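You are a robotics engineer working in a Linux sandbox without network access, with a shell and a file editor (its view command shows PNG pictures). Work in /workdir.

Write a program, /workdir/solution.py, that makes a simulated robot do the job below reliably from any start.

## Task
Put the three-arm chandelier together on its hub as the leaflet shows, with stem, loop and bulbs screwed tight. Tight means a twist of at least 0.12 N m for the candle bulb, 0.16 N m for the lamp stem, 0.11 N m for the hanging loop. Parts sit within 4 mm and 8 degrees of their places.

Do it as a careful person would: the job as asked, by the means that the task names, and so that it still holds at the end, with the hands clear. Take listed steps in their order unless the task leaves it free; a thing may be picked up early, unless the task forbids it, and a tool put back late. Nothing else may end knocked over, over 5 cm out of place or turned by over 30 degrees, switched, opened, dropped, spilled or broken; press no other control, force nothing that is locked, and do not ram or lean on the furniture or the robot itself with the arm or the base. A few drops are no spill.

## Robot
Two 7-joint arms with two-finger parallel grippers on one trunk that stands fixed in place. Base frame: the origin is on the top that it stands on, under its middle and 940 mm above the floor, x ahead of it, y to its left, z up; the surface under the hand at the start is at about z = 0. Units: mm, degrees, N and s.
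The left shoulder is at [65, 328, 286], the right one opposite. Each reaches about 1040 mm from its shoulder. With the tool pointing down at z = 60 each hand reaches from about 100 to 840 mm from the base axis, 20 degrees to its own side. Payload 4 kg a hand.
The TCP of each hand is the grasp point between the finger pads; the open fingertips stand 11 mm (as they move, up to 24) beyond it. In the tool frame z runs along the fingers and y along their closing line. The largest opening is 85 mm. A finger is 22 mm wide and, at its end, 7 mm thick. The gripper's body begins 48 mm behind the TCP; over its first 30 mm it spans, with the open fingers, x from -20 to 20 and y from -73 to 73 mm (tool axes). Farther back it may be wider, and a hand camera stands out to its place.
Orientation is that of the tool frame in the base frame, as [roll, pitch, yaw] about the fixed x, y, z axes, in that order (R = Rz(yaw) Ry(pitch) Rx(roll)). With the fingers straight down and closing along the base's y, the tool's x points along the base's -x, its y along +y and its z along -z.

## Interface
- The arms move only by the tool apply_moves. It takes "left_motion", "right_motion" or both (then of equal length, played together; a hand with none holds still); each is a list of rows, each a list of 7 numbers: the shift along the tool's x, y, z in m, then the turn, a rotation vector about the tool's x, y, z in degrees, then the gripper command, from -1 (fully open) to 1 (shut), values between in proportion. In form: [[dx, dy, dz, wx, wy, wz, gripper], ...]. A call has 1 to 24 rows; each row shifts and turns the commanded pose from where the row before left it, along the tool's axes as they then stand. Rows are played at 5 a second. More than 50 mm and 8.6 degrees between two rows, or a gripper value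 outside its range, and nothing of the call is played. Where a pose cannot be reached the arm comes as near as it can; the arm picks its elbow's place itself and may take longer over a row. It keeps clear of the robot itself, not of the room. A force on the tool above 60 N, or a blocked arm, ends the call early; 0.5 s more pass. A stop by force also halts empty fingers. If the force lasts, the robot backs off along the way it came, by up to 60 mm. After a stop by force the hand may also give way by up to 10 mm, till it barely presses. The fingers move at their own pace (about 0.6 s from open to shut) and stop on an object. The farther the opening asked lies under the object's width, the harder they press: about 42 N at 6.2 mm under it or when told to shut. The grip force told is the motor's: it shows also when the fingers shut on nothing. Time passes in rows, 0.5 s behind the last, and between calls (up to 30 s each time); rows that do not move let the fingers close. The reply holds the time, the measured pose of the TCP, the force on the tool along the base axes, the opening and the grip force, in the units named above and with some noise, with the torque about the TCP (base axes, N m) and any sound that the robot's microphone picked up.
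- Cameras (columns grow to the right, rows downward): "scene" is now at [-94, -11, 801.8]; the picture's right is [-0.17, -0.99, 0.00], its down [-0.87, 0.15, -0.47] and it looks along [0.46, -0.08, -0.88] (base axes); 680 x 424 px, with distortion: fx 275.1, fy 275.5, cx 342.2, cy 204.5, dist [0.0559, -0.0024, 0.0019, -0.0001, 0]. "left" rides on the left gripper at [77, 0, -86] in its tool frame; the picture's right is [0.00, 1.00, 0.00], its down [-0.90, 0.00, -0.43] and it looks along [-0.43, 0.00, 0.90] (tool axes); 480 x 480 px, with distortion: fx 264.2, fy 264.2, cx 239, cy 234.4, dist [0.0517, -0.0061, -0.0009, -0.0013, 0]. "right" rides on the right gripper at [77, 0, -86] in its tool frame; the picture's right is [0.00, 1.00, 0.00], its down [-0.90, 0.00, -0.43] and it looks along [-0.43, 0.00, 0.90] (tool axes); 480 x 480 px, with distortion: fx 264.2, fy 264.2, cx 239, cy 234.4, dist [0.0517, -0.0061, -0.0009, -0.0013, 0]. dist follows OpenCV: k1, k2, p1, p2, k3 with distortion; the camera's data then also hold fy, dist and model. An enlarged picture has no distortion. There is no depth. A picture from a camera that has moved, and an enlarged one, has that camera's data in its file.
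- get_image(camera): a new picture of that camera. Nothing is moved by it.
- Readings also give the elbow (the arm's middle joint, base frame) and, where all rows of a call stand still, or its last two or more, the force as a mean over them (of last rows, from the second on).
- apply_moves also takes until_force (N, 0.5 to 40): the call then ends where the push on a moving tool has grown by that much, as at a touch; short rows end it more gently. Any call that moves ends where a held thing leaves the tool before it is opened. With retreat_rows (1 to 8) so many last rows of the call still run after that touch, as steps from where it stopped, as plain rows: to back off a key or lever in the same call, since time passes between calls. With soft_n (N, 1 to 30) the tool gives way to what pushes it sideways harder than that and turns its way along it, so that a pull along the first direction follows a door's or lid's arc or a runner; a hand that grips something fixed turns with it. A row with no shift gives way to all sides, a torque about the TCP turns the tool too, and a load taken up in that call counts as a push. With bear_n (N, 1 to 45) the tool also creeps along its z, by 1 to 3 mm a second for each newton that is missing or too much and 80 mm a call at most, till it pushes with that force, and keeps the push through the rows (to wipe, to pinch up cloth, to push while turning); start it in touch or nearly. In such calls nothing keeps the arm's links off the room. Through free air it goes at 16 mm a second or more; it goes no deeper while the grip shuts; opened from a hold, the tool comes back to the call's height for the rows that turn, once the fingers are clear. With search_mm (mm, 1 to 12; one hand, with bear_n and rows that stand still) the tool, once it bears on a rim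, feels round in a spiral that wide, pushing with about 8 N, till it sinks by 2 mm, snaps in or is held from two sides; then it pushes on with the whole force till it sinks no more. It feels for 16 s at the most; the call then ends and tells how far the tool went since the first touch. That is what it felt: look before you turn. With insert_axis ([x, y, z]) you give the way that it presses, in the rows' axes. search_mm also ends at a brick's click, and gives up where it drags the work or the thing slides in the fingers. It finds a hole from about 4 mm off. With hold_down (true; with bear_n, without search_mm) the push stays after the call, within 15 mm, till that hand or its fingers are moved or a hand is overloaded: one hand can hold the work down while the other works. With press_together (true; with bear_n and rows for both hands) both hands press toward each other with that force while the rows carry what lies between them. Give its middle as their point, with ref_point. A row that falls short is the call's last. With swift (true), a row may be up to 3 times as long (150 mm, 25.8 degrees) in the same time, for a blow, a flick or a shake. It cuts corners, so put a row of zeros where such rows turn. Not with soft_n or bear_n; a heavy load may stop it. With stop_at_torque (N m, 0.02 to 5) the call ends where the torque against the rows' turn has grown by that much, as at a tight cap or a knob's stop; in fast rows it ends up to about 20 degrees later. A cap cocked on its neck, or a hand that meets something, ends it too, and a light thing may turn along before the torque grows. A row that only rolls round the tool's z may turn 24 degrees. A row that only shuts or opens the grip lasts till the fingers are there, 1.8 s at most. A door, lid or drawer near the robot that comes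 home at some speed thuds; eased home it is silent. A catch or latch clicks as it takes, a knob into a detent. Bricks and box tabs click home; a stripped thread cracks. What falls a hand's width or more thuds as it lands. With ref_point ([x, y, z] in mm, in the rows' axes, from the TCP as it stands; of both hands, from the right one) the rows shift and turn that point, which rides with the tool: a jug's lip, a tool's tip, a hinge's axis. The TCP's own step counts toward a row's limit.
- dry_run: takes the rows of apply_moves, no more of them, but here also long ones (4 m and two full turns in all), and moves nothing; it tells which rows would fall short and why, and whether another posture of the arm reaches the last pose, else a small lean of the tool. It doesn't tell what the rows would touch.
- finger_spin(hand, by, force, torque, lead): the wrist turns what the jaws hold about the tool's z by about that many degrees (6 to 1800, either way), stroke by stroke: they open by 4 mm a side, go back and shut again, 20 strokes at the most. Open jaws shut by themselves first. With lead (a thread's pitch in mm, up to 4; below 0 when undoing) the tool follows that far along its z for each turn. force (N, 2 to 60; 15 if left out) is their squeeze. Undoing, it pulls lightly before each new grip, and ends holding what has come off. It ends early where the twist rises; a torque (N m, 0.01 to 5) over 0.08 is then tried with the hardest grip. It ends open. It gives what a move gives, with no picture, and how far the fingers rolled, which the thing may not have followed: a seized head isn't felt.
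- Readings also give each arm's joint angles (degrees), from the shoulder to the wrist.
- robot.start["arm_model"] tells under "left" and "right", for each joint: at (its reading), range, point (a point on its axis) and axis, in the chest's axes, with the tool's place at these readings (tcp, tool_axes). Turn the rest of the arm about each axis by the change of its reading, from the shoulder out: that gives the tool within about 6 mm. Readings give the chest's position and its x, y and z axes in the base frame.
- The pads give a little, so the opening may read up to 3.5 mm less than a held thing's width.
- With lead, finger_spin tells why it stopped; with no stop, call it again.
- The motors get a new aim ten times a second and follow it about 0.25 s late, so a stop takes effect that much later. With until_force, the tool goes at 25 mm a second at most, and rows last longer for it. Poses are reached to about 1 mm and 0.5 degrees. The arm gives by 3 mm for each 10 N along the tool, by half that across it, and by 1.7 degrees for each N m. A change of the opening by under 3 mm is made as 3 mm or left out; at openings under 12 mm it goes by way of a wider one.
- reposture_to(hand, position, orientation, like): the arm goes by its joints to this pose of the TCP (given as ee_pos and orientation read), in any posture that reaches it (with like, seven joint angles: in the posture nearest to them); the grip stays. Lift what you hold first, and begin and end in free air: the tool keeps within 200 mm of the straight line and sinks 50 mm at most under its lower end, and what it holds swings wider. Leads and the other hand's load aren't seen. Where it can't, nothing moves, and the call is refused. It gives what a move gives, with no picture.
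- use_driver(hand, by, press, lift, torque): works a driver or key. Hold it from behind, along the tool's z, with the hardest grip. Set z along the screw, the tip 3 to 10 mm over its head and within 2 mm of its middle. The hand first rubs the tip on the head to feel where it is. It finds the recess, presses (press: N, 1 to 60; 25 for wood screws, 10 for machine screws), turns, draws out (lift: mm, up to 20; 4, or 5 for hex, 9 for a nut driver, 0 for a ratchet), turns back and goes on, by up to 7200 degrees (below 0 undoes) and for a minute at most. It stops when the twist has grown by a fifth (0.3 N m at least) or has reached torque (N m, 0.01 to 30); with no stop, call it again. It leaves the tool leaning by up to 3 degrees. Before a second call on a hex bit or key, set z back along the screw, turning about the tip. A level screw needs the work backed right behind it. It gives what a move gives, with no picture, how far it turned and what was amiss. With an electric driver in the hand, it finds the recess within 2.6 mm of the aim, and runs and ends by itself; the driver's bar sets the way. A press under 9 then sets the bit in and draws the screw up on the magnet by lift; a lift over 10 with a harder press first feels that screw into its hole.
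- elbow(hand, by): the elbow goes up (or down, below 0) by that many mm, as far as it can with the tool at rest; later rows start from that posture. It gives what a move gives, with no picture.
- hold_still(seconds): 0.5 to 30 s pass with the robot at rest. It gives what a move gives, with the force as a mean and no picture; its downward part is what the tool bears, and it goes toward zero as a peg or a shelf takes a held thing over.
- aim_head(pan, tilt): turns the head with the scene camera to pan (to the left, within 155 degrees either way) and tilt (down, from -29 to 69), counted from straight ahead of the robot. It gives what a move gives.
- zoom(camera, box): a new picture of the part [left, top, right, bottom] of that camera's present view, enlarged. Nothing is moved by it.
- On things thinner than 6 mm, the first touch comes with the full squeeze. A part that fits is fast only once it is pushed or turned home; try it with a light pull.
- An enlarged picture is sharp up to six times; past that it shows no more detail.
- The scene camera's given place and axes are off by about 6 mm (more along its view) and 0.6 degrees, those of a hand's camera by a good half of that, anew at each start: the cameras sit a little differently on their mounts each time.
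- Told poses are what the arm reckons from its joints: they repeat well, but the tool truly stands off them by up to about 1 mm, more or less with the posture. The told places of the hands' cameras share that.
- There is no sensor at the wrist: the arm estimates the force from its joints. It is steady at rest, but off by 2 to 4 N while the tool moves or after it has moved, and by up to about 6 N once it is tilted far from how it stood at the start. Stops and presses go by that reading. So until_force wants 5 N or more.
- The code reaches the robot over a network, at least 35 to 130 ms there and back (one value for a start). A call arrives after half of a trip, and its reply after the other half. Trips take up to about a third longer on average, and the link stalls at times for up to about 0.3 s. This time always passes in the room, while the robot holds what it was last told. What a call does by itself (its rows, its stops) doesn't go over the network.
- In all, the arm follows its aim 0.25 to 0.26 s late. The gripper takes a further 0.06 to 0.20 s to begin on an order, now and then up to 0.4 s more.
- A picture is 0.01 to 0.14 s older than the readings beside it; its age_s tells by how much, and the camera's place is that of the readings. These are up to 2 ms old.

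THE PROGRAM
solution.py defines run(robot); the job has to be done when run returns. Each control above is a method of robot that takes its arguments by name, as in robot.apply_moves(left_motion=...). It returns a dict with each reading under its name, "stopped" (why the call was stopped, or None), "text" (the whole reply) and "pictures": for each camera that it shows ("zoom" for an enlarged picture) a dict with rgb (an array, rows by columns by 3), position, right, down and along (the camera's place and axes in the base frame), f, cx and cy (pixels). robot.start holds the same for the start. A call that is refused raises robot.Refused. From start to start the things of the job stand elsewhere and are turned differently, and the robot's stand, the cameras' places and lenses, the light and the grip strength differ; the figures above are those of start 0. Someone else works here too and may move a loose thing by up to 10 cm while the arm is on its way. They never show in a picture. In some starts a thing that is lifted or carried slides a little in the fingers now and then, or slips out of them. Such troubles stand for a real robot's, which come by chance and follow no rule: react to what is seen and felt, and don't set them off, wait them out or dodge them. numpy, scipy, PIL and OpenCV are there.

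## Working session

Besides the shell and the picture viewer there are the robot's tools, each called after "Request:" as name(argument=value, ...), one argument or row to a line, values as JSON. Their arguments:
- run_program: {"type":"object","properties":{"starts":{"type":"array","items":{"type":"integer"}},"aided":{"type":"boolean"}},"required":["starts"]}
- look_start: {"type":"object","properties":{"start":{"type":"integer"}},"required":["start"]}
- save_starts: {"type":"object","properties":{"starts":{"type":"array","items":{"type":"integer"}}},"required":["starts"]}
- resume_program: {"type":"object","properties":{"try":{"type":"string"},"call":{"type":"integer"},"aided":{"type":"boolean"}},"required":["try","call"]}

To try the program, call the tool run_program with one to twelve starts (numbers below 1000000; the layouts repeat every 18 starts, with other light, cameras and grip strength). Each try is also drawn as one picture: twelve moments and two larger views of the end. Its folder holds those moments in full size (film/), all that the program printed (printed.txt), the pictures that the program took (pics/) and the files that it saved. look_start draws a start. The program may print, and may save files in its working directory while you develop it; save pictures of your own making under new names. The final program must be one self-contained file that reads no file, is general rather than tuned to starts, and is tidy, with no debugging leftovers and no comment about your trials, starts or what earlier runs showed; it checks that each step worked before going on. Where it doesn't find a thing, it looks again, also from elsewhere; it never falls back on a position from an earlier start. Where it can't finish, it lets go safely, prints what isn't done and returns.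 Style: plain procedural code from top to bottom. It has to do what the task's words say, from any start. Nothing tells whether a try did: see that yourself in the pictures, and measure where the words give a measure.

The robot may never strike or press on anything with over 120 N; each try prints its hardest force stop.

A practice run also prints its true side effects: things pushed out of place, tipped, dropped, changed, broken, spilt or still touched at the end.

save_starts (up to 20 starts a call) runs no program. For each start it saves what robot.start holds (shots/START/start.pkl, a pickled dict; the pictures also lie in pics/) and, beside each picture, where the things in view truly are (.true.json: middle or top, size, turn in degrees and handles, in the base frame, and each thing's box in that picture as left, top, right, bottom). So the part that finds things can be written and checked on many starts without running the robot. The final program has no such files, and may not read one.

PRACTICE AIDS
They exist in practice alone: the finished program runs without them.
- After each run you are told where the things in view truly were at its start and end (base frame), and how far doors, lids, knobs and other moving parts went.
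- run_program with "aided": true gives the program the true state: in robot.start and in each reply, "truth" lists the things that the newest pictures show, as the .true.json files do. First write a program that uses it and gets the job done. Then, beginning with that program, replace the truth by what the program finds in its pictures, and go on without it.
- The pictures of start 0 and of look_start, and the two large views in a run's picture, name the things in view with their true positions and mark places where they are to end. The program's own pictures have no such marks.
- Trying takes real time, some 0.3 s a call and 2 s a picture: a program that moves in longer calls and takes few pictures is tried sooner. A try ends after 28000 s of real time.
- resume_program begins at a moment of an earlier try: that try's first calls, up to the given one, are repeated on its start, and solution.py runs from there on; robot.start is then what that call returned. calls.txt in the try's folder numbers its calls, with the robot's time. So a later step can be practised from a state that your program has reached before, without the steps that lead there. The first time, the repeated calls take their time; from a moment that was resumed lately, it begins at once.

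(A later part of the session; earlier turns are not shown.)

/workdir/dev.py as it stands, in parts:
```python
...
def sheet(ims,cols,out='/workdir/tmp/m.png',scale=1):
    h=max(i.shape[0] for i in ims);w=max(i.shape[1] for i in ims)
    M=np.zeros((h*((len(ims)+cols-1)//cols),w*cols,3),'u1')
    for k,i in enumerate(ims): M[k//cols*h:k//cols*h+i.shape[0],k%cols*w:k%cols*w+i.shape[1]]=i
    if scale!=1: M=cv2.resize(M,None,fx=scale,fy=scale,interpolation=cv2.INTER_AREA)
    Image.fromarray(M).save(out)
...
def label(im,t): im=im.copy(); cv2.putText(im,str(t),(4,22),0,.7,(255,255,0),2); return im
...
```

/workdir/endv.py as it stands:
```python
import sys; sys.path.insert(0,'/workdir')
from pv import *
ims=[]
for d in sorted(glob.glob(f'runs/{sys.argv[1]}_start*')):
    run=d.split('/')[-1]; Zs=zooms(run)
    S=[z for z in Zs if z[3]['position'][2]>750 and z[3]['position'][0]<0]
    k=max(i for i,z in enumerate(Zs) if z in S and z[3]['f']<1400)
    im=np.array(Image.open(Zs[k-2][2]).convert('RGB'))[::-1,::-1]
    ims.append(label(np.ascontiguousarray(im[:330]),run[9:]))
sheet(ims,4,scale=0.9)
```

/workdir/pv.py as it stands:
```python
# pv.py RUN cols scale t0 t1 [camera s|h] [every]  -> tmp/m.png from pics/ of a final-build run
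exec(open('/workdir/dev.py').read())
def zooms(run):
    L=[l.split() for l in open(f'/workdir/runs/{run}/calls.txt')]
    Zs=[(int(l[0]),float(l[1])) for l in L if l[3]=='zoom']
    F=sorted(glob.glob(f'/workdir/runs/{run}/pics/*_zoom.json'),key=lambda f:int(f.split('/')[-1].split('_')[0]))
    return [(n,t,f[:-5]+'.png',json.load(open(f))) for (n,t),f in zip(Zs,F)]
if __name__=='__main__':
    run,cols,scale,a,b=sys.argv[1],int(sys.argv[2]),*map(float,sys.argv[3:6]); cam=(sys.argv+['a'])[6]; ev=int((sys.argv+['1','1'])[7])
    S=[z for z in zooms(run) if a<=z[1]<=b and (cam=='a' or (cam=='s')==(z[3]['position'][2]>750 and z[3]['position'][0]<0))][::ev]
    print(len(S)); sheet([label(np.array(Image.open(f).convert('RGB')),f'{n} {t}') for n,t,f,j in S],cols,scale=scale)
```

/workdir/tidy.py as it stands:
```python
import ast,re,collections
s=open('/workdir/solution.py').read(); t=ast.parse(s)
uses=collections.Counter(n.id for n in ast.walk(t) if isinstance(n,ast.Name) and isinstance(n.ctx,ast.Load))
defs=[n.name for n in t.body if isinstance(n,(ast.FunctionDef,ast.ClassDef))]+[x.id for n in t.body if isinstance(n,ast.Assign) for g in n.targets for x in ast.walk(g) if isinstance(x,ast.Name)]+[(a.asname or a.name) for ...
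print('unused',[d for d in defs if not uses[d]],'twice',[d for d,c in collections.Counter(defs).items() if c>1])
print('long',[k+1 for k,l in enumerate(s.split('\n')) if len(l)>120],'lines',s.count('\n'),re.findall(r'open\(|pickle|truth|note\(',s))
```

Request:
run_program(
  starts=[1001,1002,1003,1004,1005,1006,1007,1008,1010,1011,1015,1017],
)

```text
start 1001: the program ran to its end; ended at 1888 s after 1328 calls; force stops 0; side effects: none; picture: runs/049_start1001/film.png
truly, at the start (base frame, mm): lamp arm middle [200.0, 220.0, 19.0], turned 105.0 degrees; drip cup middle [219.0, -189.0, 15.0], turned -94.0 degrees; candle sleeve middle [314.0, -379.0, 32.0], turned -50.0 degrees; lamp arm middle [445.0, 299.0, 23.0], turned 96.0 degrees; drip cup middle [380.0, -185.0, 15.0], turned 88.0 degrees; candle sleeve middle [202.0, -269.0, 32.0], turned 55.0 degrees; lamp arm middle [351.0, 110.0, 17.0], turned 153.0 degrees; drip cup middle [310.0, -273.0, 15.0], turned -169.0 degrees; candle sleeve middle [482.0, -380.0, 32.0], turned -90.0 degrees; hub cover middle [189.0, 118.0, 14.0], turned 140.0 degrees; candle bulb middle [294.0, -113.0, 17.0], turned 176.0 degrees; candle bulb middle [397.0, -296.0, 27.0], turned 138.0 degrees; candle bulb middle [173.0, -351.0, 26.0], turned 159.0 degrees; lamp stem middle [514.0, -259.0, 25.0], turned -131.0 degrees; hanging loop middle [527.0, -160.0, 13.0], turned 96.0 degrees; lamp hub middle [357.0, 2.0, 73.0], turned -92.0 degrees
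truly, at the end (base frame, mm): lamp arm middle [386.0, -63.0, 101.0], turned -66.0 degrees; drip cup middle [404.0, -104.0, 98.0], turned 100.0 degrees; candle sleeve middle [421.0, 96.0, 119.0], turned -2.0 degrees; lamp arm middle [287.0, 7.0, 101.0], turned 173.0 degrees; drip cup middle [243.0, 13.0, 98.0], turned 11.0 degrees; candle sleeve middle [404.0, -104.0, 119.0], turned 35.0 degrees; lamp arm middle [396.0, 58.0, 101.0], turned 56.0 degrees; drip cup middle [421.0, 96.0, 98.0], turned -94.0 degrees; candle sleeve middle [243.0, 13.0, 119.0], turned -46.0 degrees; hub cover middle [357.0, 0.0, 98.0], turned -22.0 degrees; candle bulb middle [242.0, 13.0, 173.0], turned -111.0 degrees; candle bulb middle [421.0, 96.0, 173.0], turned 130.0 degrees; candle bulb middle [404.0, -105.0, 173.0], turned -167.0 degrees; lamp stem middle [357.0, 0.0, 162.0], turned 102.0 degrees; hanging loop middle [357.0, 0.0, 233.0], turned 36.0 degrees; mug middle [458.0, 629.0, 47.0], turned 108.0 degrees
truly, parts that move: kettle lid turns from 0 (shut) to 82 (open) degrees: -0 at the start, -0 to -0 on the way, -0 at the end
Setback: the loop has slid in the fingers.
The chandelier is assembled.

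start 1002: the program ran to its end; ended at 2141 s after 1520 calls; force stops 0; side effects: none; picture: runs/049_start1002/film.png
truly, at the start (base frame, mm): lamp arm middle [352.0, 298.0, 19.0], turned 109.0 degrees; drip cup middle [191.0, -138.0, 14.0], turned 138.0 degrees; candle sleeve middle [176.0, -281.0, 32.0], turned 163.0 degrees; lamp arm middle [468.0, 232.0, 19.0], turned 100.0 degrees; drip cup middle [282.0, -214.0, 15.0], turned 15.0 degrees; candle sleeve middle [270.0, -101.0, 13.0], turned 178.0 degrees; lamp arm middle [598.0, 207.0, 12.0], turned 125.0 degrees; drip cup middle [422.0, -178.0, 15.0], turned 68.0 degrees; candle sleeve middle [525.0, -249.0, 32.0], turned -17.0 degrees; hub cover middle [193.0, 193.0, 17.0], turned 165.0 degrees; candle bulb middle [265.0, -373.0, 26.0], turned 37.0 degrees; candle bulb middle [439.0, -368.0, 26.0], turned -84.0 degrees; candle bulb middle [355.0, -346.0, 26.0], turned -40.0 degrees; lamp stem middle [528.0, -319.0, 25.0], turned -70.0 degrees; hanging loop middle [178.0, -368.0, 15.0], turned 51.0 degrees; lamp hub middle [357.0, 2.0, 73.0], turned -92.0 degrees
truly, at the end (base frame, mm): lamp arm middle [387.0, -63.0, 101.0], turned -66.0 degrees; drip cup middle [425.0, 93.0, 98.0], turned -91.0 degrees; candle sleeve middle [405.0, -104.0, 119.0], turned 48.0 degrees; lamp arm middle [288.0, 6.0, 101.0], turned 175.0 degrees; drip cup middle [405.0, -104.0, 98.0], turned 48.0 degrees; candle sleeve middle [425.0, 93.0, 119.0], turned -13.0 degrees; lamp arm middle [398.0, 57.0, 101.0], turned 53.0 degrees; drip cup middle [243.0, 11.0, 98.0], turned 69.0 degrees; candle sleeve middle [243.0, 11.0, 119.0], turned -3.0 degrees; hub cover middle [357.0, 1.0, 98.0],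 turned -119.0 degrees; candle bulb middle [425.0, 93.0, 173.0], turned 168.0 degrees; candle bulb middle [243.0, 11.0, 173.0], turned 29.0 degrees; candle bulb middle [405.0, -104.0, 173.0], turned 125.0 degrees; lamp stem middle [357.0, 0.0, 162.0], turned 97.0 degrees; hanging loop middle [357.0, 0.0, 233.0], turned 131.0 degrees; mug middle [458.0, 629.0, 47.0], turned 108.0 degrees
truly, parts that move: kettle lid turns from 0 (shut) to 82 (open) degrees: -0 at the start, -0 to -0 on the way, -0 at the end
Setback: the loop had to be put down.
Setback: the bulb had to be put down.
The chandelier is assembled.

start 1003: the program ran to its end; ended at 1912 s after 1374 calls; force stops 0; side effects: none; picture: runs/049_start1003/film.png
truly, at the start (base frame, mm): lamp arm middle [245.0, 169.0, 19.0], turned 54.0 degrees; drip cup middle [180.0, -130.0, 12.0], turned -126.0 degrees; candle sleeve middle [129.0, -296.0, 13.0], turned -92.0 degrees; lamp arm middle [373.0, 276.0, 31.0], turned -46.0 degrees; drip cup middle [278.0, -263.0, 15.0], turned -101.0 degrees; candle sleeve middle [453.0, -109.0, 13.0], turned -175.0 degrees; lamp arm middle [290.0, 259.0, 23.0], turned -27.0 degrees; drip cup middle [323.0, -149.0, 15.0], turned 61.0 degrees; candle sleeve middle [510.0, -382.0, 32.0], turned -137.0 degrees; hub cover middle [505.0, 125.0, 16.0], turned -45.0 degrees; candle bulb middle [150.0, -363.0, 18.0], turned 117.0 degrees; candle bulb middle [550.0, -208.0, 17.0], turned 19.0 degrees; candle bulb middle [390.0, -189.0, 26.0], turned 109.0 degrees; lamp stem middle [287.0, -373.0, 25.0], turned 78.0 degrees; hanging loop middle [450.0, -341.0, 17.0], turned 24.0 degrees; kettle lid middle [734.0, 484.0, 214.0], turned to -0.0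 degrees (shut 0.0, open 82.0)
truly, at the end (base frame, mm): lamp arm middle [386.0, -62.0, 101.0], turned -66.0 degrees; drip cup middle [404.0, -103.0, 98.0], turned 48.0 degrees; candle sleeve middle [243.0, 12.0, 119.0], turned 59.0 degrees; lamp arm middle [287.0, 7.0, 101.0], turned 175.0 degrees; drip cup middle [243.0, 12.0, 98.0], turned 85.0 degrees; candle sleeve middle [404.0, -103.0, 119.0], turned 89.0 degrees; lamp arm middle [399.0, 58.0, 101.0], turned 53.0 degrees; drip cup middle [425.0, 94.0, 98.0], turned 152.0 degrees; candle sleeve middle [425.0, 94.0, 119.0], turned -77.0 degrees; hub cover middle [357.0, 2.0, 98.0], turned -171.0 degrees; candle bulb middle [243.0, 11.0, 173.0], turned 70.0 degrees; candle bulb middle [404.0, -103.0, 173.0], turned 84.0 degrees; candle bulb middle [426.0, 94.0, 173.0], turned -180.0 degrees; lamp stem middle [357.0, 2.0, 162.0], turned 86.0 degrees; hanging loop middle [357.0, 2.0, 233.0], turned 35.0 degrees; mug middle [458.0, 629.0, 47.0], turned 108.0 degrees
truly, parts that move: kettle lid turns from 0 (shut) to 82 (open) degrees: -0 at the start, -0 to -0 on the way, -0 at the end
Setback: the cup has moved.
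The chandelier is assembled.

start 1004: the program ran to its end; ended at 1809 s after 1308 calls; force stops 0; side effects: none; picture: runs/049_start1004/film.png
truly, at the start (base frame, mm): lamp arm middle [408.0, 195.0, 19.0], turned 79.0 degrees; drip cup middle [174.0, -146.0, 13.0], turned -14.0 degrees; candle sleeve middle [177.0, -365.0, 32.0], turned -129.0 degrees; lamp arm middle [214.0, 299.0, 17.0], turned 142.0 degrees; drip cup middle [308.0, -203.0, 15.0], turned -94.0 degrees; candle sleeve middle [460.0, -292.0, 32.0], turned -142.0 degrees; lamp arm middle [558.0, 229.0, 16.0], turned 75.0 degrees; drip cup middle [326.0, -275.0, 15.0], turned -16.0 degrees; candle sleeve middle [453.0, -366.0, 32.0], turned 57.0 degrees; hub cover middle [191.0, 111.0, 14.0], turned 28.0 degrees; candle bulb middle [153.0, -254.0, 19.0], turned 115.0 degrees; candle bulb middle [339.0, -376.0, 27.0], turned -99.0 degrees; candle bulb middle [540.0, -313.0, 17.0], turned -28.0 degrees; lamp stem middle [495.0, -178.0, 25.0], turned -77.0 degrees; hanging loop middle [461.0, -229.0, 17.0], turned -16.0 degrees; lamp hub middle [357.0, 2.0, 73.0], turned -92.0 degrees
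truly, at the end (base frame, mm): lamp arm middle [289.0, 6.0, 101.0], turned 173.0 degrees; drip cup middle [427.0, 91.0, 98.0], turned 28.0 degrees; candle sleeve middle [427.0, 91.0, 119.0], turned 159.0 degrees; lamp arm middle [387.0, -65.0, 101.0], turned -67.0 degrees; drip cup middle [245.0, 12.0, 98.0], turned -122.0 degrees; candle sleeve middle [245.0, 12.0, 119.0], turned -99.0 degrees; lamp arm middle [400.0, 55.0, 101.0], turned 53.0 degrees; drip cup middle [405.0, -106.0, 98.0], turned -39.0 degrees; candle sleeve middle [405.0, -106.0, 119.0], turned 103.0 degrees; hub cover middle [359.0, -2.0, 98.0], turned -109.0 degrees; candle bulb middle [427.0, 91.0, 173.0], turned -159.0 degrees; candle bulb middle [244.0, 12.0, 173.0], turned 41.0 degrees; candle bulb middle [405.0, -106.0, 173.0], turned 157.0 degrees; lamp stem middle [358.0, -1.0, 162.0], turned 124.0 degrees; hanging loop middle [358.0, -1.0, 233.0], turned 33.0 degrees; mug middle [458.0, 629.0, 47.0], turned 108.0 degrees
truly, parts that move: kettle lid turns from 0 (shut) to 82 (open) degrees: -0 at the start, -0 to -0 on the way, -0 at the end; kettle switch turns from 0 (shut) to 14 (open) degrees: 0 at the start, 0 to 0 on the way, 0 at the end
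The chandelier is assembled.

start 1005: the program ran to its end; ended at 1828 s after 1315 calls; force stops 0; side effects: none; picture: runs/049_start1005/film.png
truly, at the start (base frame, mm): lamp arm middle [128.0, 72.0, 10.0], turned 90.0 degrees; drip cup middle [221.0, -293.0, 15.0], turned -92.0 degrees; candle sleeve middle [218.0, -368.0, 32.0], turned -92.0 degrees; lamp arm middle [316.0, 135.0, 19.0], turned 140.0 degrees; drip cup middle [322.0, -361.0, 15.0], turned 61.0 degrees; candle sleeve middle [243.0, -229.0, 23.0], turned 3.0 degrees; lamp arm middle [445.0, 30.0, 15.0], turned 93.0 degrees; drip cup middle [399.0, -299.0, 15.0], turned -92.0 degrees; candle sleeve middle [500.0, -390.0, 32.0], turned -80.0 degrees; hub cover middle [492.0, 41.0, 17.0], turned -124.0 degrees; candle bulb middle [406.0, -357.0, 26.0], turned 137.0 degrees; candle bulb middle [495.0, -449.0, 26.0], turned 175.0 degrees; lamp stem middle [542.0, -290.0, 23.0], turned 54.0 degrees; hanging loop middle [410.0, -498.0, 9.0], turned 86.0 degrees; lamp leaflet middle [709.0, -355.0, 184.0], turned -92.0 degrees; lamp hub middle [357.0, -98.0, 73.0], turned -92.0 degrees
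truly, at the end (base frame, mm): lamp arm middle [386.0, -162.0, 101.0], turned -67.0 degrees; drip cup middle [243.0, -89.0, 98.0], turned 136.0 degrees; candle sleeve middle [243.0, -89.0, 119.0], turned 160.0 degrees; lamp arm middle [287.0, -93.0, 101.0], turned 175.0 degrees; drip cup middle [424.0, -5.0, 98.0], turned 47.0 degrees; candle sleeve middle [404.0, -203.0, 119.0], turned -53.0 degrees; lamp arm middle [398.0, -41.0, 101.0], turned 54.0 degrees; drip cup middle [403.0, -204.0, 98.0], turned 176.0 degrees; candle sleeve middle [424.0, -5.0, 119.0], turned -90.0 degrees; hub cover middle [358.0, -99.0, 98.0], turned 111.0 degrees; candle bulb middle [243.0, -89.0, 173.0], turned -176.0 degrees; candle bulb middle [424.0, -5.0, 173.0], turned 119.0 degrees; candle bulb middle [404.0, -204.0, 173.0], turned 97.0 degrees; lamp stem middle [357.0, -98.0, 162.0], turned 85.0 degrees; hanging loop middle [357.0, -98.0, 233.0], turned 39.0 degrees; mug middle [458.0, 529.0, 47.0], turned 108.0 degrees
truly, parts that move: kettle lid turns from 0 (shut) to 82 (open) degrees: -0 at the start, -0 to -0 on the way, -0 at the end
Setback: the bulb has slid in the fingers.
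The chandelier is assembled.

start 1006: the program ran to its end; ended at 1815 s after 1328 calls; force stops 0; side effects: none; picture: runs/049_start1006/film.png
truly, at the start (base frame, mm): lamp arm middle [236.0, 276.0, 19.0], turned -158.0 degrees; drip cup middle [529.0, -269.0, 15.0], turned 53.0 degrees; candle sleeve middle [467.0, -167.0, 32.0], turned -90.0 degrees; lamp arm middle [286.0, 264.0, 27.0], turned 23.0 degrees; drip cup middle [161.0, -269.0, 12.0], turned -74.0 degrees; candle sleeve middle [326.0, -246.0, 32.0], turned -10.0 degrees; lamp arm middle [583.0, 135.0, 10.0], turned 112.0 degrees; drip cup middle [407.0, -162.0, 15.0], turned 164.0 degrees; candle sleeve middle [430.0, -267.0, 32.0], turned -93.0 degrees; hub cover middle [328.0, 121.0, 17.0], turned -74.0 degrees; candle bulb middle [236.0, -300.0, 26.0], turned 44.0 degrees; candle bulb middle [337.0, -361.0, 26.0], turned 175.0 degrees; candle bulb middle [267.0, -360.0, 26.0], turned 156.0 degrees; lamp stem middle [506.0, -192.0, 24.0], turned 154.0 degrees; hanging loop middle [485.0, -362.0, 17.0], turned 29.0 degrees; lamp hub middle [357.0, 2.0, 73.0], turned -92.0 degrees
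truly, at the end (base frame, mm): lamp arm middle [388.0, -63.0, 101.0], turned -65.0 degrees; drip cup middle [407.0, -103.0, 98.0], turned -111.0 degrees; candle sleeve middle [243.0, 9.0, 119.0], turned -44.0 degrees; lamp arm middle [396.0, 59.0, 101.0], turned 56.0 degrees; drip cup middle [242.0, 9.0, 98.0], turned -34.0 degrees; candle sleeve middle [420.0, 96.0, 119.0], turned 48.0 degrees; lamp arm middle [287.0, 5.0, 101.0], turned 175.0 degrees; drip cup middle [420.0, 96.0, 98.0], turned -13.0 degrees; candle sleeve middle [407.0, -103.0, 119.0], turned -44.0 degrees; hub cover middle [358.0, 0.0, 98.0], turned 57.0 degrees; candle bulb middle [407.0, -104.0, 173.0], turned 83.0 degrees; candle bulb middle [242.0, 9.0, 173.0], turned -51.0 degrees; candle bulb middle [420.0, 96.0, 173.0], turned -176.0 degrees; lamp stem middle [357.0, 0.0, 162.0], turned -150.0 degrees; hanging loop middle [357.0, 0.0, 233.0], turned 38.0 degrees; mug middle [458.0, 629.0, 47.0], turned 108.0 degrees
truly, parts that move: kettle lid turns from 0 (shut) to 82 (open) degrees: -0 at the start, -0 to -0 on the way, -0 at the end
Setback: the arm has slid in the fingers.
Setback: the arm has slid in the fingers.
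The chandelier is assembled.

start 1007: the program ran to its end; ended at 2182 s after 1543 calls; force stops 0; side effects: none; picture: runs/049_start1007/film.png
truly, at the start (base frame, mm): lamp arm middle [100.0, 290.0, 14.0], turned -120.0 degrees; drip cup middle [177.0, -180.0, 12.0], turned 40.0 degrees; lamp arm middle [271.0, 64.0, 17.0], turned 8.0 degrees; drip cup middle [260.0, -246.0, 15.0], turned -92.0 degrees; candle sleeve middle [437.0, -187.0, 23.0], turned -117.0 degrees; lamp arm middle [335.0, 190.0, 21.0], turned 68.0 degrees; drip cup middle [473.0, -357.0, 15.0], turned 158.0 degrees; candle sleeve middle [313.0, -342.0, 32.0], turned -48.0 degrees; hub cover middle [146.0, 100.0, 17.0], turned 50.0 degrees; candle bulb middle [171.0, -249.0, 26.0], turned -8.0 degrees; candle bulb middle [302.0, -229.0, 26.0], turned 162.0 degrees; candle bulb middle [177.0, -316.0, 26.0], turned 55.0 degrees; lamp stem middle [445.0, -299.0, 25.0], turned -97.0 degrees; hanging loop middle [355.0, -447.0, 10.0], turned 87.0 degrees; lamp hub middle [307.0, -48.0, 73.0], turned -92.0 degrees; lamp arm board middle [324.0, 197.0, 20.0], turned -90.0 degrees
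truly, at the end (base frame, mm): lamp arm middle [337.0, -114.0, 101.0], turned -65.0 degrees; drip cup middle [356.0, -154.0, 98.0], turned 177.0 degrees; candle sleeve middle [372.0, 44.0, 119.0], turned 112.0 degrees; lamp arm middle [346.0, 7.0, 101.0], turned 55.0 degrees; drip cup middle [372.0, 44.0, 98.0], turned -41.0 degrees; candle sleeve middle [192.0, -43.0, 119.0], turned -69.0 degrees; lamp arm middle [237.0, -46.0, 101.0], turned 176.0 degrees; drip cup middle [192.0, -43.0, 98.0], turned 51.0 degrees; candle sleeve middle [356.0, -154.0, 119.0], turned 0.0 degrees; hub cover middle [306.0, -50.0, 98.0], turned -18.0 degrees; candle bulb middle [357.0, -154.0, 173.0], turned 163.0 degrees; candle bulb middle [192.0, -43.0, 173.0], turned -91.0 degrees; candle bulb middle [372.0, 44.0, 173.0], turned -74.0 degrees; lamp stem middle [307.0, -50.0, 162.0], turned -52.0 degrees; hanging loop middle [307.0, -50.0, 233.0], turned 33.0 degrees; mug middle [408.0, 579.0, 47.0], turned 108.0 degrees
truly, parts that move: kettle lid turns from 0 (shut) to 82 (open) degrees: -0 at the start, -0 to -0 on the way, -0 at the end
Setback: the arm has slid in the fingers.
Setback: the stem has slid in the fingers.
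Setback: the sleeve has slid in the fingers.
Setback: the sleeve has slid in the fingers.
Setback: the sleeve has slid in the fingers.
Setback: the sleeve had to be put down.
The chandelier is assembled.

start 1008: the program ran to its end; ended at 1902 s after 1340 calls; force stops 0; side effects: none; picture: runs/049_start1008/film.png
truly, at the start (base frame, mm): lamp arm middle [188.0, 143.0, 14.0], turned 137.0 degrees; drip cup middle [163.0, -206.0, 12.0], turned 111.0 degrees; candle sleeve middle [171.0, -390.0, 23.0], turned -168.0 degrees; lamp arm middle [343.0, 225.0, 23.0], turned 49.0 degrees; drip cup middle [310.0, -196.0, 15.0], turned -92.0 degrees; candle sleeve middle [274.0, -131.0, 23.0], turned 148.0 degrees; lamp arm middle [601.0, 117.0, 10.0], turned 123.0 degrees; drip cup middle [389.0, -137.0, 12.0], turned 137.0 degrees; candle sleeve middle [557.0, -233.0, 13.0], turned -92.0 degrees; hub cover middle [421.0, 309.0, 17.0], turned -9.0 degrees; candle bulb middle [420.0, -244.0, 26.0], turned -120.0 degrees; candle bulb middle [297.0, -286.0, 26.0], turned 93.0 degrees; candle bulb middle [504.0, -347.0, 26.0], turned -72.0 degrees; lamp stem middle [497.0, -161.0, 25.0], turned 115.0 degrees; hanging loop middle [441.0, -306.0, 17.0], turned -101.0 degrees; kettle lid middle [734.0, 484.0, 214.0], turned to -0.0 degrees (shut 0.0, open 82.0)
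truly, at the end (base frame, mm): drip cup middle [424.0, 93.0, 98.0], turned 54.0 degrees; candle sleeve middle [424.0, 93.0, 119.0], turned 135.0 degrees; lamp arm middle [397.0, 57.0, 101.0], turned 54.0 degrees; drip cup middle [241.0, 7.0, 98.0], turned -113.0 degrees; candle sleeve middle [242.0, 7.0, 119.0], turned -167.0 degrees; lamp arm middle [386.0, -64.0, 101.0], turned -66.0 degrees; drip cup middle [404.0, -105.0, 98.0], turned 157.0 degrees; candle sleeve middle [404.0, -105.0, 119.0], turned -131.0 degrees; hub cover middle [357.0, 0.0, 98.0], turned 144.0 degrees; candle bulb middle [424.0, 93.0, 173.0], turned 78.0 degrees; candle bulb middle [404.0, -105.0, 173.0], turned -35.0 degrees; candle bulb middle [242.0, 6.0, 173.0], turned 75.0 degrees; lamp stem middle [356.0, 0.0, 162.0], turned 98.0 degrees; hanging loop middle [356.0, 0.0, 233.0], turned 39.0 degrees; mug middle [458.0, 629.0, 47.0], turned 108.0 degrees; tumbler middle [482.0, 458.0, 46.0], turned -92.0 degrees
truly, parts that move: kettle lid turns from 0 (shut) to 82 (open) degrees: -0 at the start, -0 to -0 on the way, -0 at the end
Setback: the arm has slid in the fingers.
The chandelier is assembled.

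start 1010: the program ran to its end; ended at 1836 s after 1279 calls; force stops 0; side effects: none; picture: runs/049_start1010/film.png
truly, at the start (base frame, mm): lamp arm middle [179.0, 266.0, 21.0], turned -131.0 degrees; drip cup middle [161.0, -134.0, 11.0], turned 118.0 degrees; candle sleeve middle [407.0, -242.0, 32.0], turned -43.0 degrees; lamp arm middle [397.0, 215.0, 23.0], turned -130.0 degrees; drip cup middle [248.0, -245.0, 15.0], turned 6.0 degrees; candle sleeve middle [336.0, -213.0, 32.0], turned 46.0 degrees; lamp arm middle [550.0, 248.0, 11.0], turned 99.0 degrees; drip cup middle [481.0, -157.0, 15.0], turned -169.0 degrees; candle sleeve middle [299.0, -130.0, 23.0], turned -123.0 degrees; hub cover middle [215.0, 124.0, 17.0], turned 25.0 degrees; candle bulb middle [250.0, -359.0, 26.0], turned 144.0 degrees; candle bulb middle [305.0, -344.0, 56.0], turned -92.0 degrees; candle bulb middle [512.0, -230.0, 26.0], turned -100.0 degrees; lamp stem middle [467.0, -367.0, 25.0], turned -179.0 degrees; hanging loop middle [367.0, -387.0, 13.0], turned 130.0 degrees; lamp hub middle [357.0, 2.0, 73.0], turned -92.0 degrees
truly, at the end (base frame, mm): lamp arm middle [387.0, -62.0, 101.0], turned -66.0 degrees; drip cup middle [424.0, 95.0, 98.0], turned 144.0 degrees; candle sleeve middle [424.0, 95.0, 119.0], turned 2.0 degrees; lamp arm middle [397.0, 59.0, 101.0], turned 54.0 degrees; drip cup middle [405.0, -103.0, 98.0], turned -124.0 degrees; candle sleeve middle [243.0, 10.0, 119.0], turned 93.0 degrees; lamp arm middle [287.0, 7.0, 101.0], turned 176.0 degrees; drip cup middle [242.0, 10.0, 98.0], turned 145.0 degrees; candle sleeve middle [405.0, -102.0, 119.0], turned -129.0 degrees; hub cover middle [358.0, 1.0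, 98.0], turned 146.0 degrees; candle bulb middle [423.0, 96.0, 173.0], turned 163.0 degrees; candle bulb middle [242.0, 10.0, 173.0], turned 74.0 degrees; candle bulb middle [405.0, -103.0, 173.0], turned 98.0 degrees; lamp stem middle [357.0, 2.0, 162.0], turned 124.0 degrees; hanging loop middle [357.0, 2.0, 233.0], turned 31.0 degrees; mug middle [458.0, 629.0, 47.0], turned 108.0 degrees
truly, parts that move: kettle lid turns from 0 (shut) to 82 (open) degrees: -0 at the start, -0 to -0 on the way, -0 at the end; kettle switch turns from 0 (shut) to 14 (open) degrees: 0 at the start, 0 to 0 on the way, 0 at the end
The chandelier is assembled.

start 1011: the program ran to its end; ended at 2466 s after 1760 calls; force stops 0; side effects: none; picture: runs/049_start1011/film.png
truly, at the start (base frame, mm): lamp arm middle [460.0, -10.0, 16.0], turned 39.0 degrees; drip cup middle [178.0, -146.0, 15.0], turned -102.0 degrees; candle sleeve middle [541.0, -321.0, 23.0], turned 159.0 degrees; lamp arm middle [284.0, 260.0, 19.0], turned 70.0 degrees; drip cup middle [296.0, -133.0, 15.0], turned -164.0 degrees; candle sleeve middle [498.0, -235.0, 32.0], turned -84.0 degrees; lamp arm middle [374.0, 324.0, 22.0], turned -83.0 degrees; drip cup middle [449.0, -174.0, 15.0], turned 163.0 degrees; candle sleeve middle [335.0, -240.0, 32.0], turned 49.0 degrees; hub cover middle [211.0, 260.0, 17.0], turned -4.0 degrees; candle bulb middle [253.0, -228.0, 26.0], turned 27.0 degrees; candle bulb middle [401.0, -359.0, 26.0], turned -141.0 degrees; candle bulb middle [306.0, -325.0, 26.0], turned -155.0 degrees; lamp stem middle [228.0, -317.0, 24.0], turned -30.0 degrees; hanging loop middle [416.0, -299.0, 17.0], turned 47.0 degrees; kettle lid middle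 [734.0, 484.0, 214.0], turned to -0.0 degrees (shut 0.0, open 82.0)
truly, at the end (base frame, mm): lamp arm middle [287.0, 5.0, 101.0], turned 175.0 degrees; drip cup middle [243.0, 9.0, 98.0], turned -101.0 degrees; candle sleeve middle [242.0, 9.0, 119.0], turned 35.0 degrees; lamp arm middle [388.0, -63.0, 101.0], turned -64.0 degrees; drip cup middle [407.0, -104.0, 98.0], turned 109.0 degrees; candle sleeve middle [421.0, 95.0, 119.0], turned -59.0 degrees; lamp arm middle [396.0, 58.0, 101.0], turned 56.0 degrees; drip cup middle [421.0, 95.0, 98.0], turned 54.0 degrees; candle sleeve middle [408.0, -104.0, 119.0], turned 94.0 degrees; hub cover middle [357.0, -1.0, 98.0], turned -23.0 degrees; candle bulb middle [408.0, -104.0, 173.0], turned 121.0 degrees; candle bulb middle [421.0, 95.0, 173.0], turned 164.0 degrees; candle bulb middle [242.0, 9.0, 173.0], turned -93.0 degrees; lamp stem middle [357.0, 0.0, 162.0], turned -171.0 degrees; hanging loop middle [357.0, 0.0, 233.0], turned 32.0 degrees; mug middle [458.0, 629.0, 47.0], turned 108.0 degrees
truly, parts that move: kettle lid turns from 0 (shut) to 82 (open) degrees: -0 at the start, -0 to -0 on the way, -0 at the end
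Setback: the arm has slid in the fingers.
Setback: the arm has slid in the fingers.
Setback: the arm slipped out of the fingers.
Setback: the fingers missed the arm.
Setback: the fingers missed the arm.
Setback: the arm has slid in the fingers.
Setback: the arm had to be put down.
Setback: the stem had to be put down.
Setback: the sleeve is no longer where it was.
Setback: the sleeve has slid in the fingers.
Setback: the sleeve has slid in the fingers.
The chandelier is assembled.

start 1015: the program ran to its end; ended at 2174 s after 1587 calls; force stops 0; side effects: none; picture: runs/049_start1015/film.png
truly, at the start (base frame, mm): lamp arm middle [323.0, 224.0, 19.0], turned -10.0 degrees; drip cup middle [219.0, -153.0, 15.0], turned 93.0 degrees; candle sleeve middle [393.0, -275.0, 32.0], turned 131.0 degrees; lamp arm middle [137.0, 365.0, 13.0], turned -63.0 degrees; drip cup middle [399.0, -143.0, 14.0], turned 97.0 degrees; candle sleeve middle [472.0, -111.0, 13.0], turned -178.0 degrees; lamp arm middle [439.0, 175.0, 19.0], turned 58.0 degrees; drip cup middle [335.0, -266.0, 15.0], turned -179.0 degrees; candle sleeve middle [556.0, -255.0, 13.0], turned -92.0 degrees; hub cover middle [201.0, 214.0, 17.0], turned 96.0 degrees; candle bulb middle [136.0, -253.0, 17.0], turned 132.0 degrees; candle bulb middle [466.0, -312.0, 26.0], turned 122.0 degrees; candle bulb middle [516.0, -123.0, 17.0], turned 152.0 degrees; lamp stem middle [349.0, -397.0, 17.0], turned -94.0 degrees; hanging loop middle [530.0, -311.0, 13.0], turned -134.0 degrees; lamp hub middle [357.0, 2.0, 73.0], turned -92.0 degrees
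truly, at the end (base frame, mm): lamp arm middle [285.0, -1.0, 101.0], turned 178.0 degrees; drip cup middle [240.0, 1.0, 98.0], turned 18.0 degrees; candle sleeve middle [419.0, 91.0, 119.0], turned 179.0 degrees; lamp arm middle [388.0, -66.0, 101.0], turned -63.0 degrees; drip cup middle [408.0, -106.0, 98.0], turned 136.0 degrees; candle sleeve middle [408.0, -106.0, 119.0], turned -78.0 degrees; lamp arm middle [394.0, 54.0, 101.0], turned 56.0 degrees; drip cup middle [419.0, 91.0, 98.0], turned -145.0 degrees; candle sleeve middle [240.0, 1.0, 119.0], turned -99.0 degrees; hub cover middle [356.0, -4.0, 98.0], turned -118.0 degrees; candle bulb middle [409.0, -106.0, 173.0], turned -22.0 degrees; candle bulb middle [240.0, 1.0, 173.0], turned -78.0 degrees; candle bulb middle [419.0, 91.0, 173.0], turned -167.0 degrees; lamp stem middle [355.0, -4.0, 162.0], turned -85.0 degrees; hanging loop middle [355.0, -4.0, 233.0], turned 40.0 degrees; mug middle [458.0, 629.0, 47.0], turned 108.0 degrees
truly, parts that move: kettle lid turns from 0 (shut) to 82 (open) degrees: -0 at the start, -0 to -0 on the way, -0 at the end
Setback: the arm has slid in the fingers.
Setback: the arm has slid in the fingers.
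Setback: the fingers missed the cover.
Setback: the bulb has slid in the fingers.
Setback: the bulb has slid in the fingers.
Setback: the bulb had to be put down.
Setback: the bulb has slid in the fingers.
Setback: the bulb has slid in the fingers.
The chandelier is assembled.

start 1017: the program ran to its end; ended at 2250 s after 1647 calls; force stops 0; side effects: none; picture: runs/049_start1017/film.png
truly, at the start (base frame, mm): lamp arm middle [202.0, 141.0, 19.0], turned 121.0 degrees; drip cup middle [201.0, -335.0, 15.0], turned 101.0 degrees; lamp arm middle [334.0, 108.0, 19.0], turned 144.0 degrees; drip cup middle [459.0, -464.0, 15.0], turned 87.0 degrees; candle sleeve middle [342.0, -354.0, 32.0], turned -24.0 degrees; lamp arm middle [190.0, 202.0, 19.0], turned -71.0 degrees; drip cup middle [398.0, -280.0, 15.0], turned -5.0 degrees; candle sleeve middle [265.0, -383.0, 32.0], turned 165.0 degrees; hub cover middle [530.0, 18.0, 17.0], turned -173.0 degrees; candle bulb middle [249.0, -470.0, 26.0], turned 122.0 degrees; candle bulb middle [397.0, -410.0, 26.0], turned 103.0 degrees; candle bulb middle [275.0, -284.0, 26.0], turned 7.0 degrees; lamp stem middle [448.0, -194.0, 16.0], turned -59.0 degrees; hanging loop middle [523.0, -441.0, 16.0], turned -132.0 degrees; lamp hub middle [357.0, -98.0, 73.0], turned -92.0 degrees; lamp jig middle [357.0, -98.0, 26.0], turned -92.0 degrees
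truly, at the end (base frame, mm): lamp arm middle [388.0, -161.0, 101.0], turned -65.0 degrees; drip cup middle [407.0, -202.0, 98.0], turned -39.0 degrees; candle sleeve middle [407.0, -202.0, 119.0], turned -50.0 degrees; lamp arm middle [396.0, -40.0, 101.0], turned 56.0 degrees; drip cup middle [421.0, -3.0, 98.0], turned 9.0 degrees; candle sleeve middle [243.0, -87.0, 119.0], turned 32.0 degrees; lamp arm middle [288.0, -92.0, 101.0], turned 174.0 degrees; drip cup middle [243.0, -87.0, 98.0], turned 20.0 degrees; candle sleeve middle [421.0, -3.0, 119.0], turned 53.0 degrees; hub cover middle [357.0, -98.0, 98.0], turned 8.0 degrees; candle bulb middle [407.0, -202.0, 173.0], turned 133.0 degrees; candle bulb middle [421.0, -2.0, 173.0], turned -106.0 degrees; candle bulb middle [243.0, -87.0, 173.0], turned 7.0 degrees; lamp stem middle [357.0, -98.0, 162.0], turned 151.0 degrees; hanging loop middle [357.0, -98.0, 233.0], turned 35.0 degrees; mug middle [458.0, 529.0, 47.0], turned 108.0 degrees
truly, parts that move: kettle lid turns from 0 (shut) to 82 (open) degrees: -0 at the start, -0 to -0 on the way, -0 at the end
Setback: the arm has slid in the fingers.
Setback: the fingers missed the arm.
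Setback: the arm has slid in the fingers.
Setback: the arm had to be put down.
Setback: the cover slipped out of the fingers.
Setback: the stem had to be put down.
Setback: the stem has slid in the fingers.
Setback: the stem has slid in the fingers.
The chandelier is assembled.
```

```bash
cd /workdir && md5sum solution.py keep/final_v6.py runs/049_start1001/solution.py runs/049_start1017/solution.py && python3 tidy.py
for k in "has slid" "slipped out" "missed" "put down" "assembled"; do echo "$k: $(grep -l "$k" runs/049_*/printed.txt | sed 's/.*start//; s/\/.*//' | tr '\n' ' ')"; done
cat > endv2.py <<'EOF'
exec(open('/workdir/pv.py').read().split("if __name__")[0])
ims=[]
for d in sorted(glob.glob('/workdir/runs/%s_*'%sys.argv[1])):
    run=d.split('/')[-1]; F=sorted(glob.glob(d+'/film/*.png'))
    im=Image.open(F[-1]).convert('RGB'); w,h=im.size
    ims.append(label(np.array(im.crop((int(w*.27),int(h*.2),int(w*.8),int(h*.72))).resize((480,300),Image.LANCZOS)),run[9:]))
sheet(ims,4,scale=1)
EOF
python3 endv2.py 049 && cp tmp/m.png tmp/end049.png && python3 endv.py 049
```

```text
4de70338956e10391e2990c258f6c3c7  solution.py
4de70338956e10391e2990c258f6c3c7  keep/final_v6.py
4de70338956e10391e2990c258f6c3c7  runs/049_start1001/solution.py
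4de70338956e10391e2990c258f6c3c7  runs/049_start1017/solution.py
unused ['run'] twice []
long [] lines 1846 []
has slid: 1001 1005 1006 1007 1008 1011 1015 1017 
slipped out: 1011 1017 
missed: 1011 1015 1017 
put down: 1002 1007 1011 1015 1017 
assembled: 1001 1002 1003 1004 1005 1006 1007 1008 1010 1011 1015 1017 
```

View /workdir/tmp/end049.png

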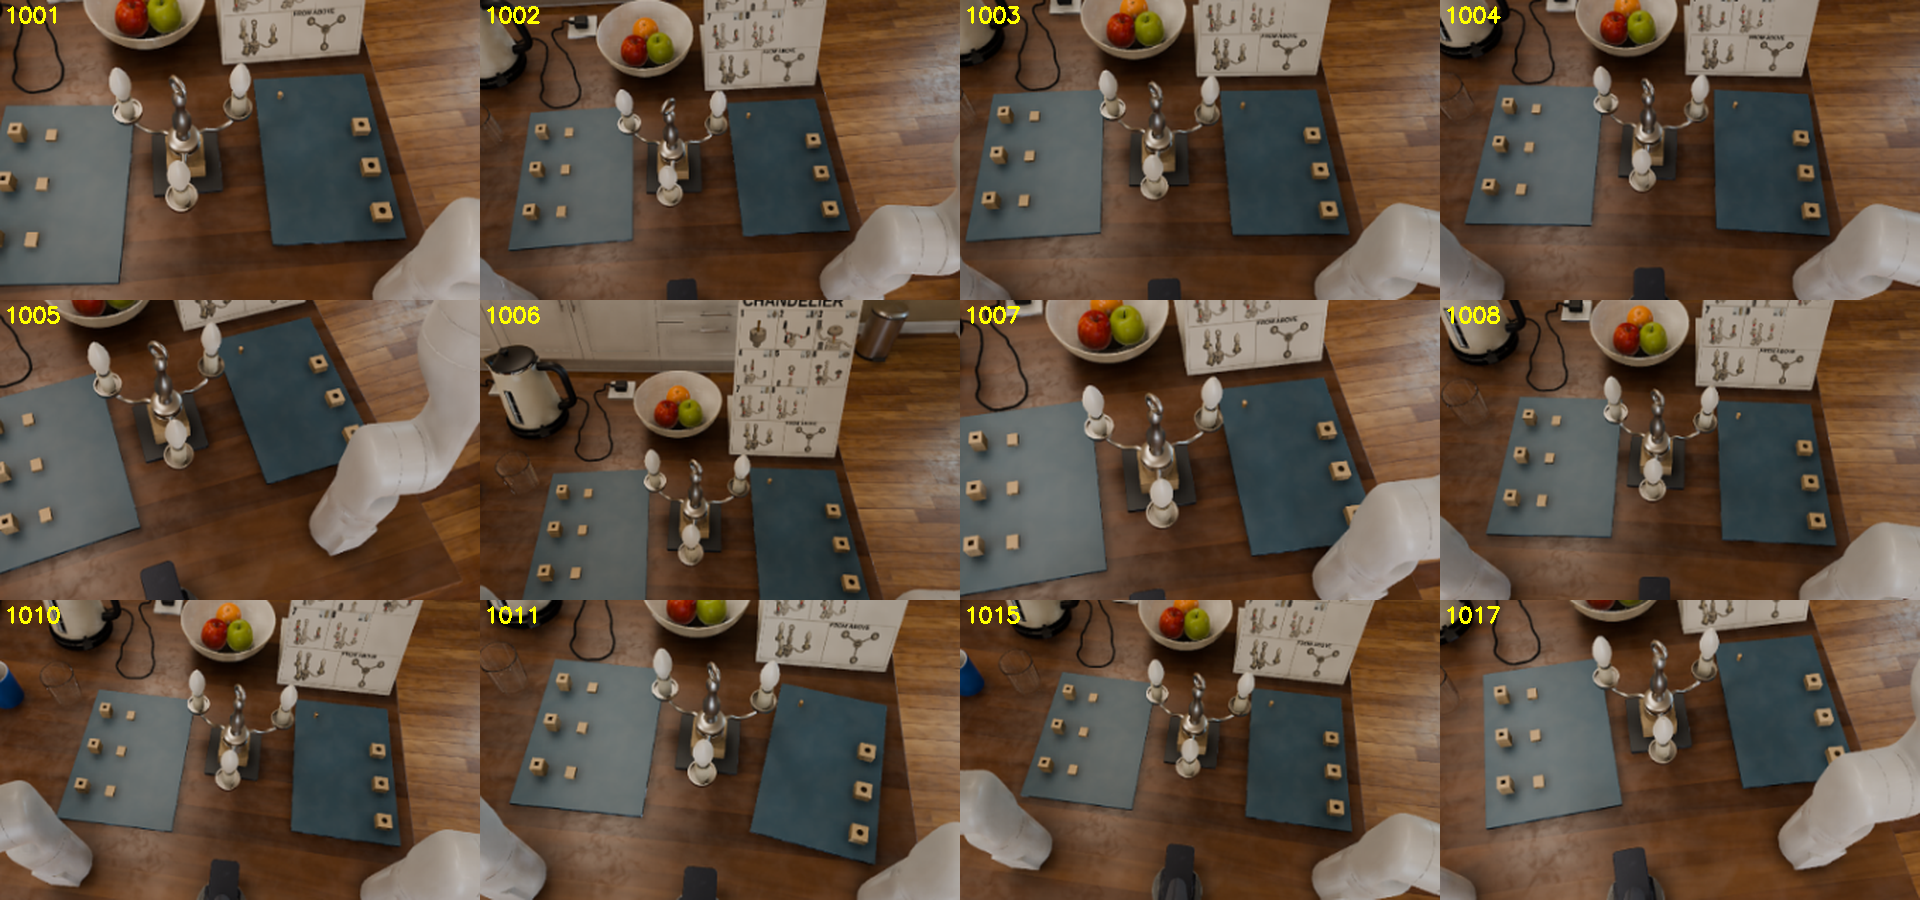

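View /workdir/tmp/m.png

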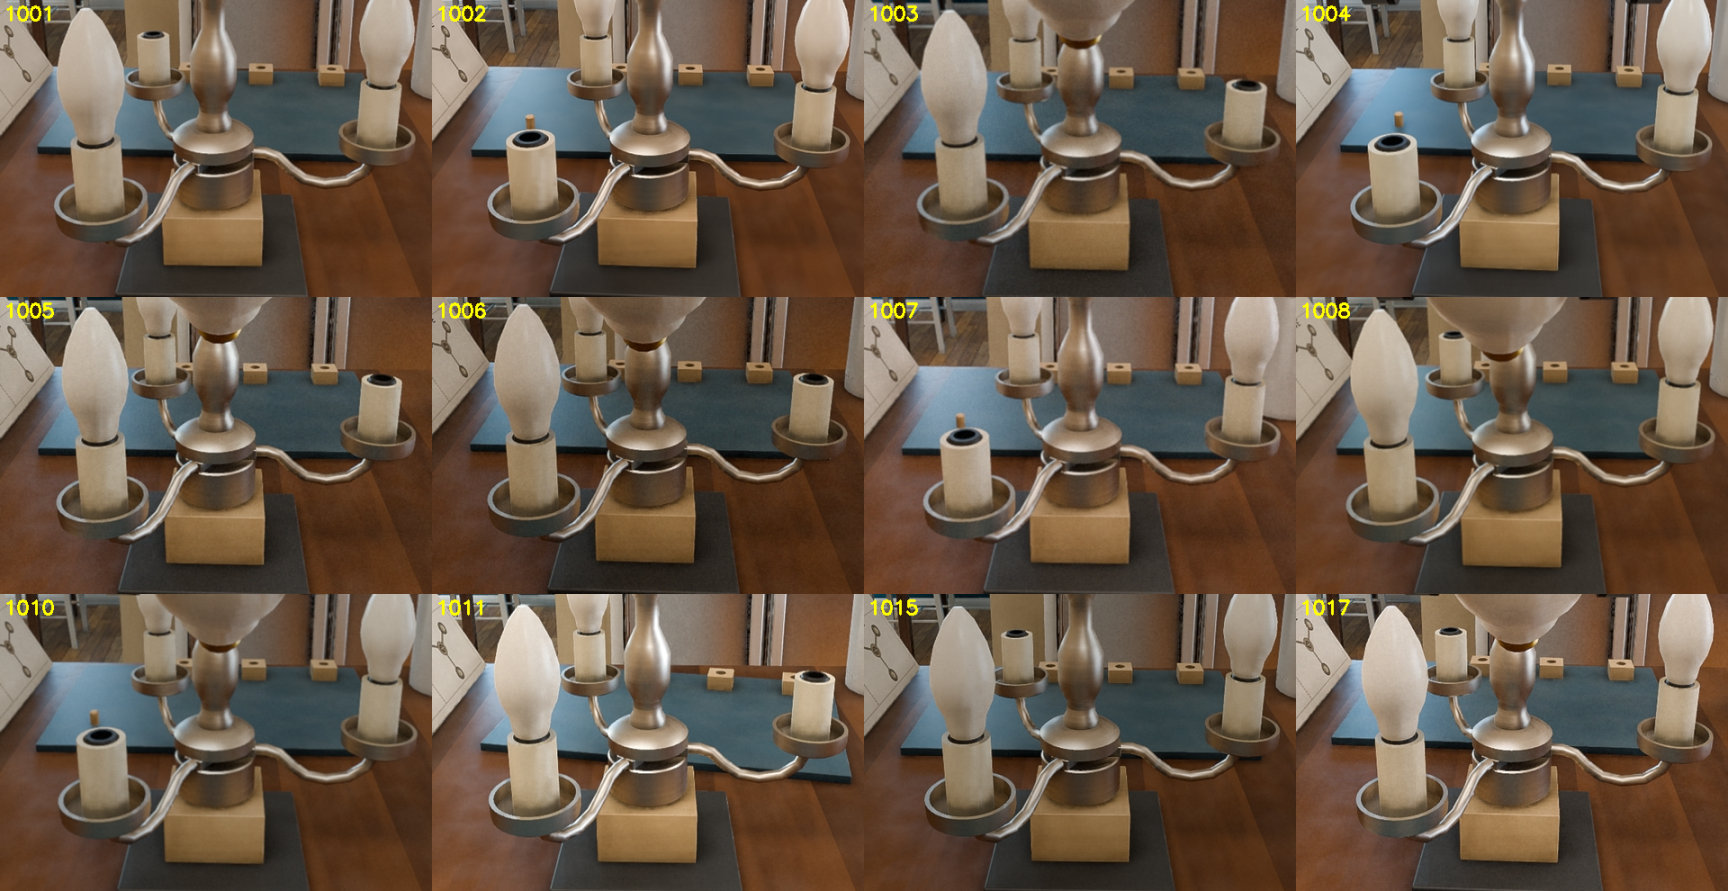

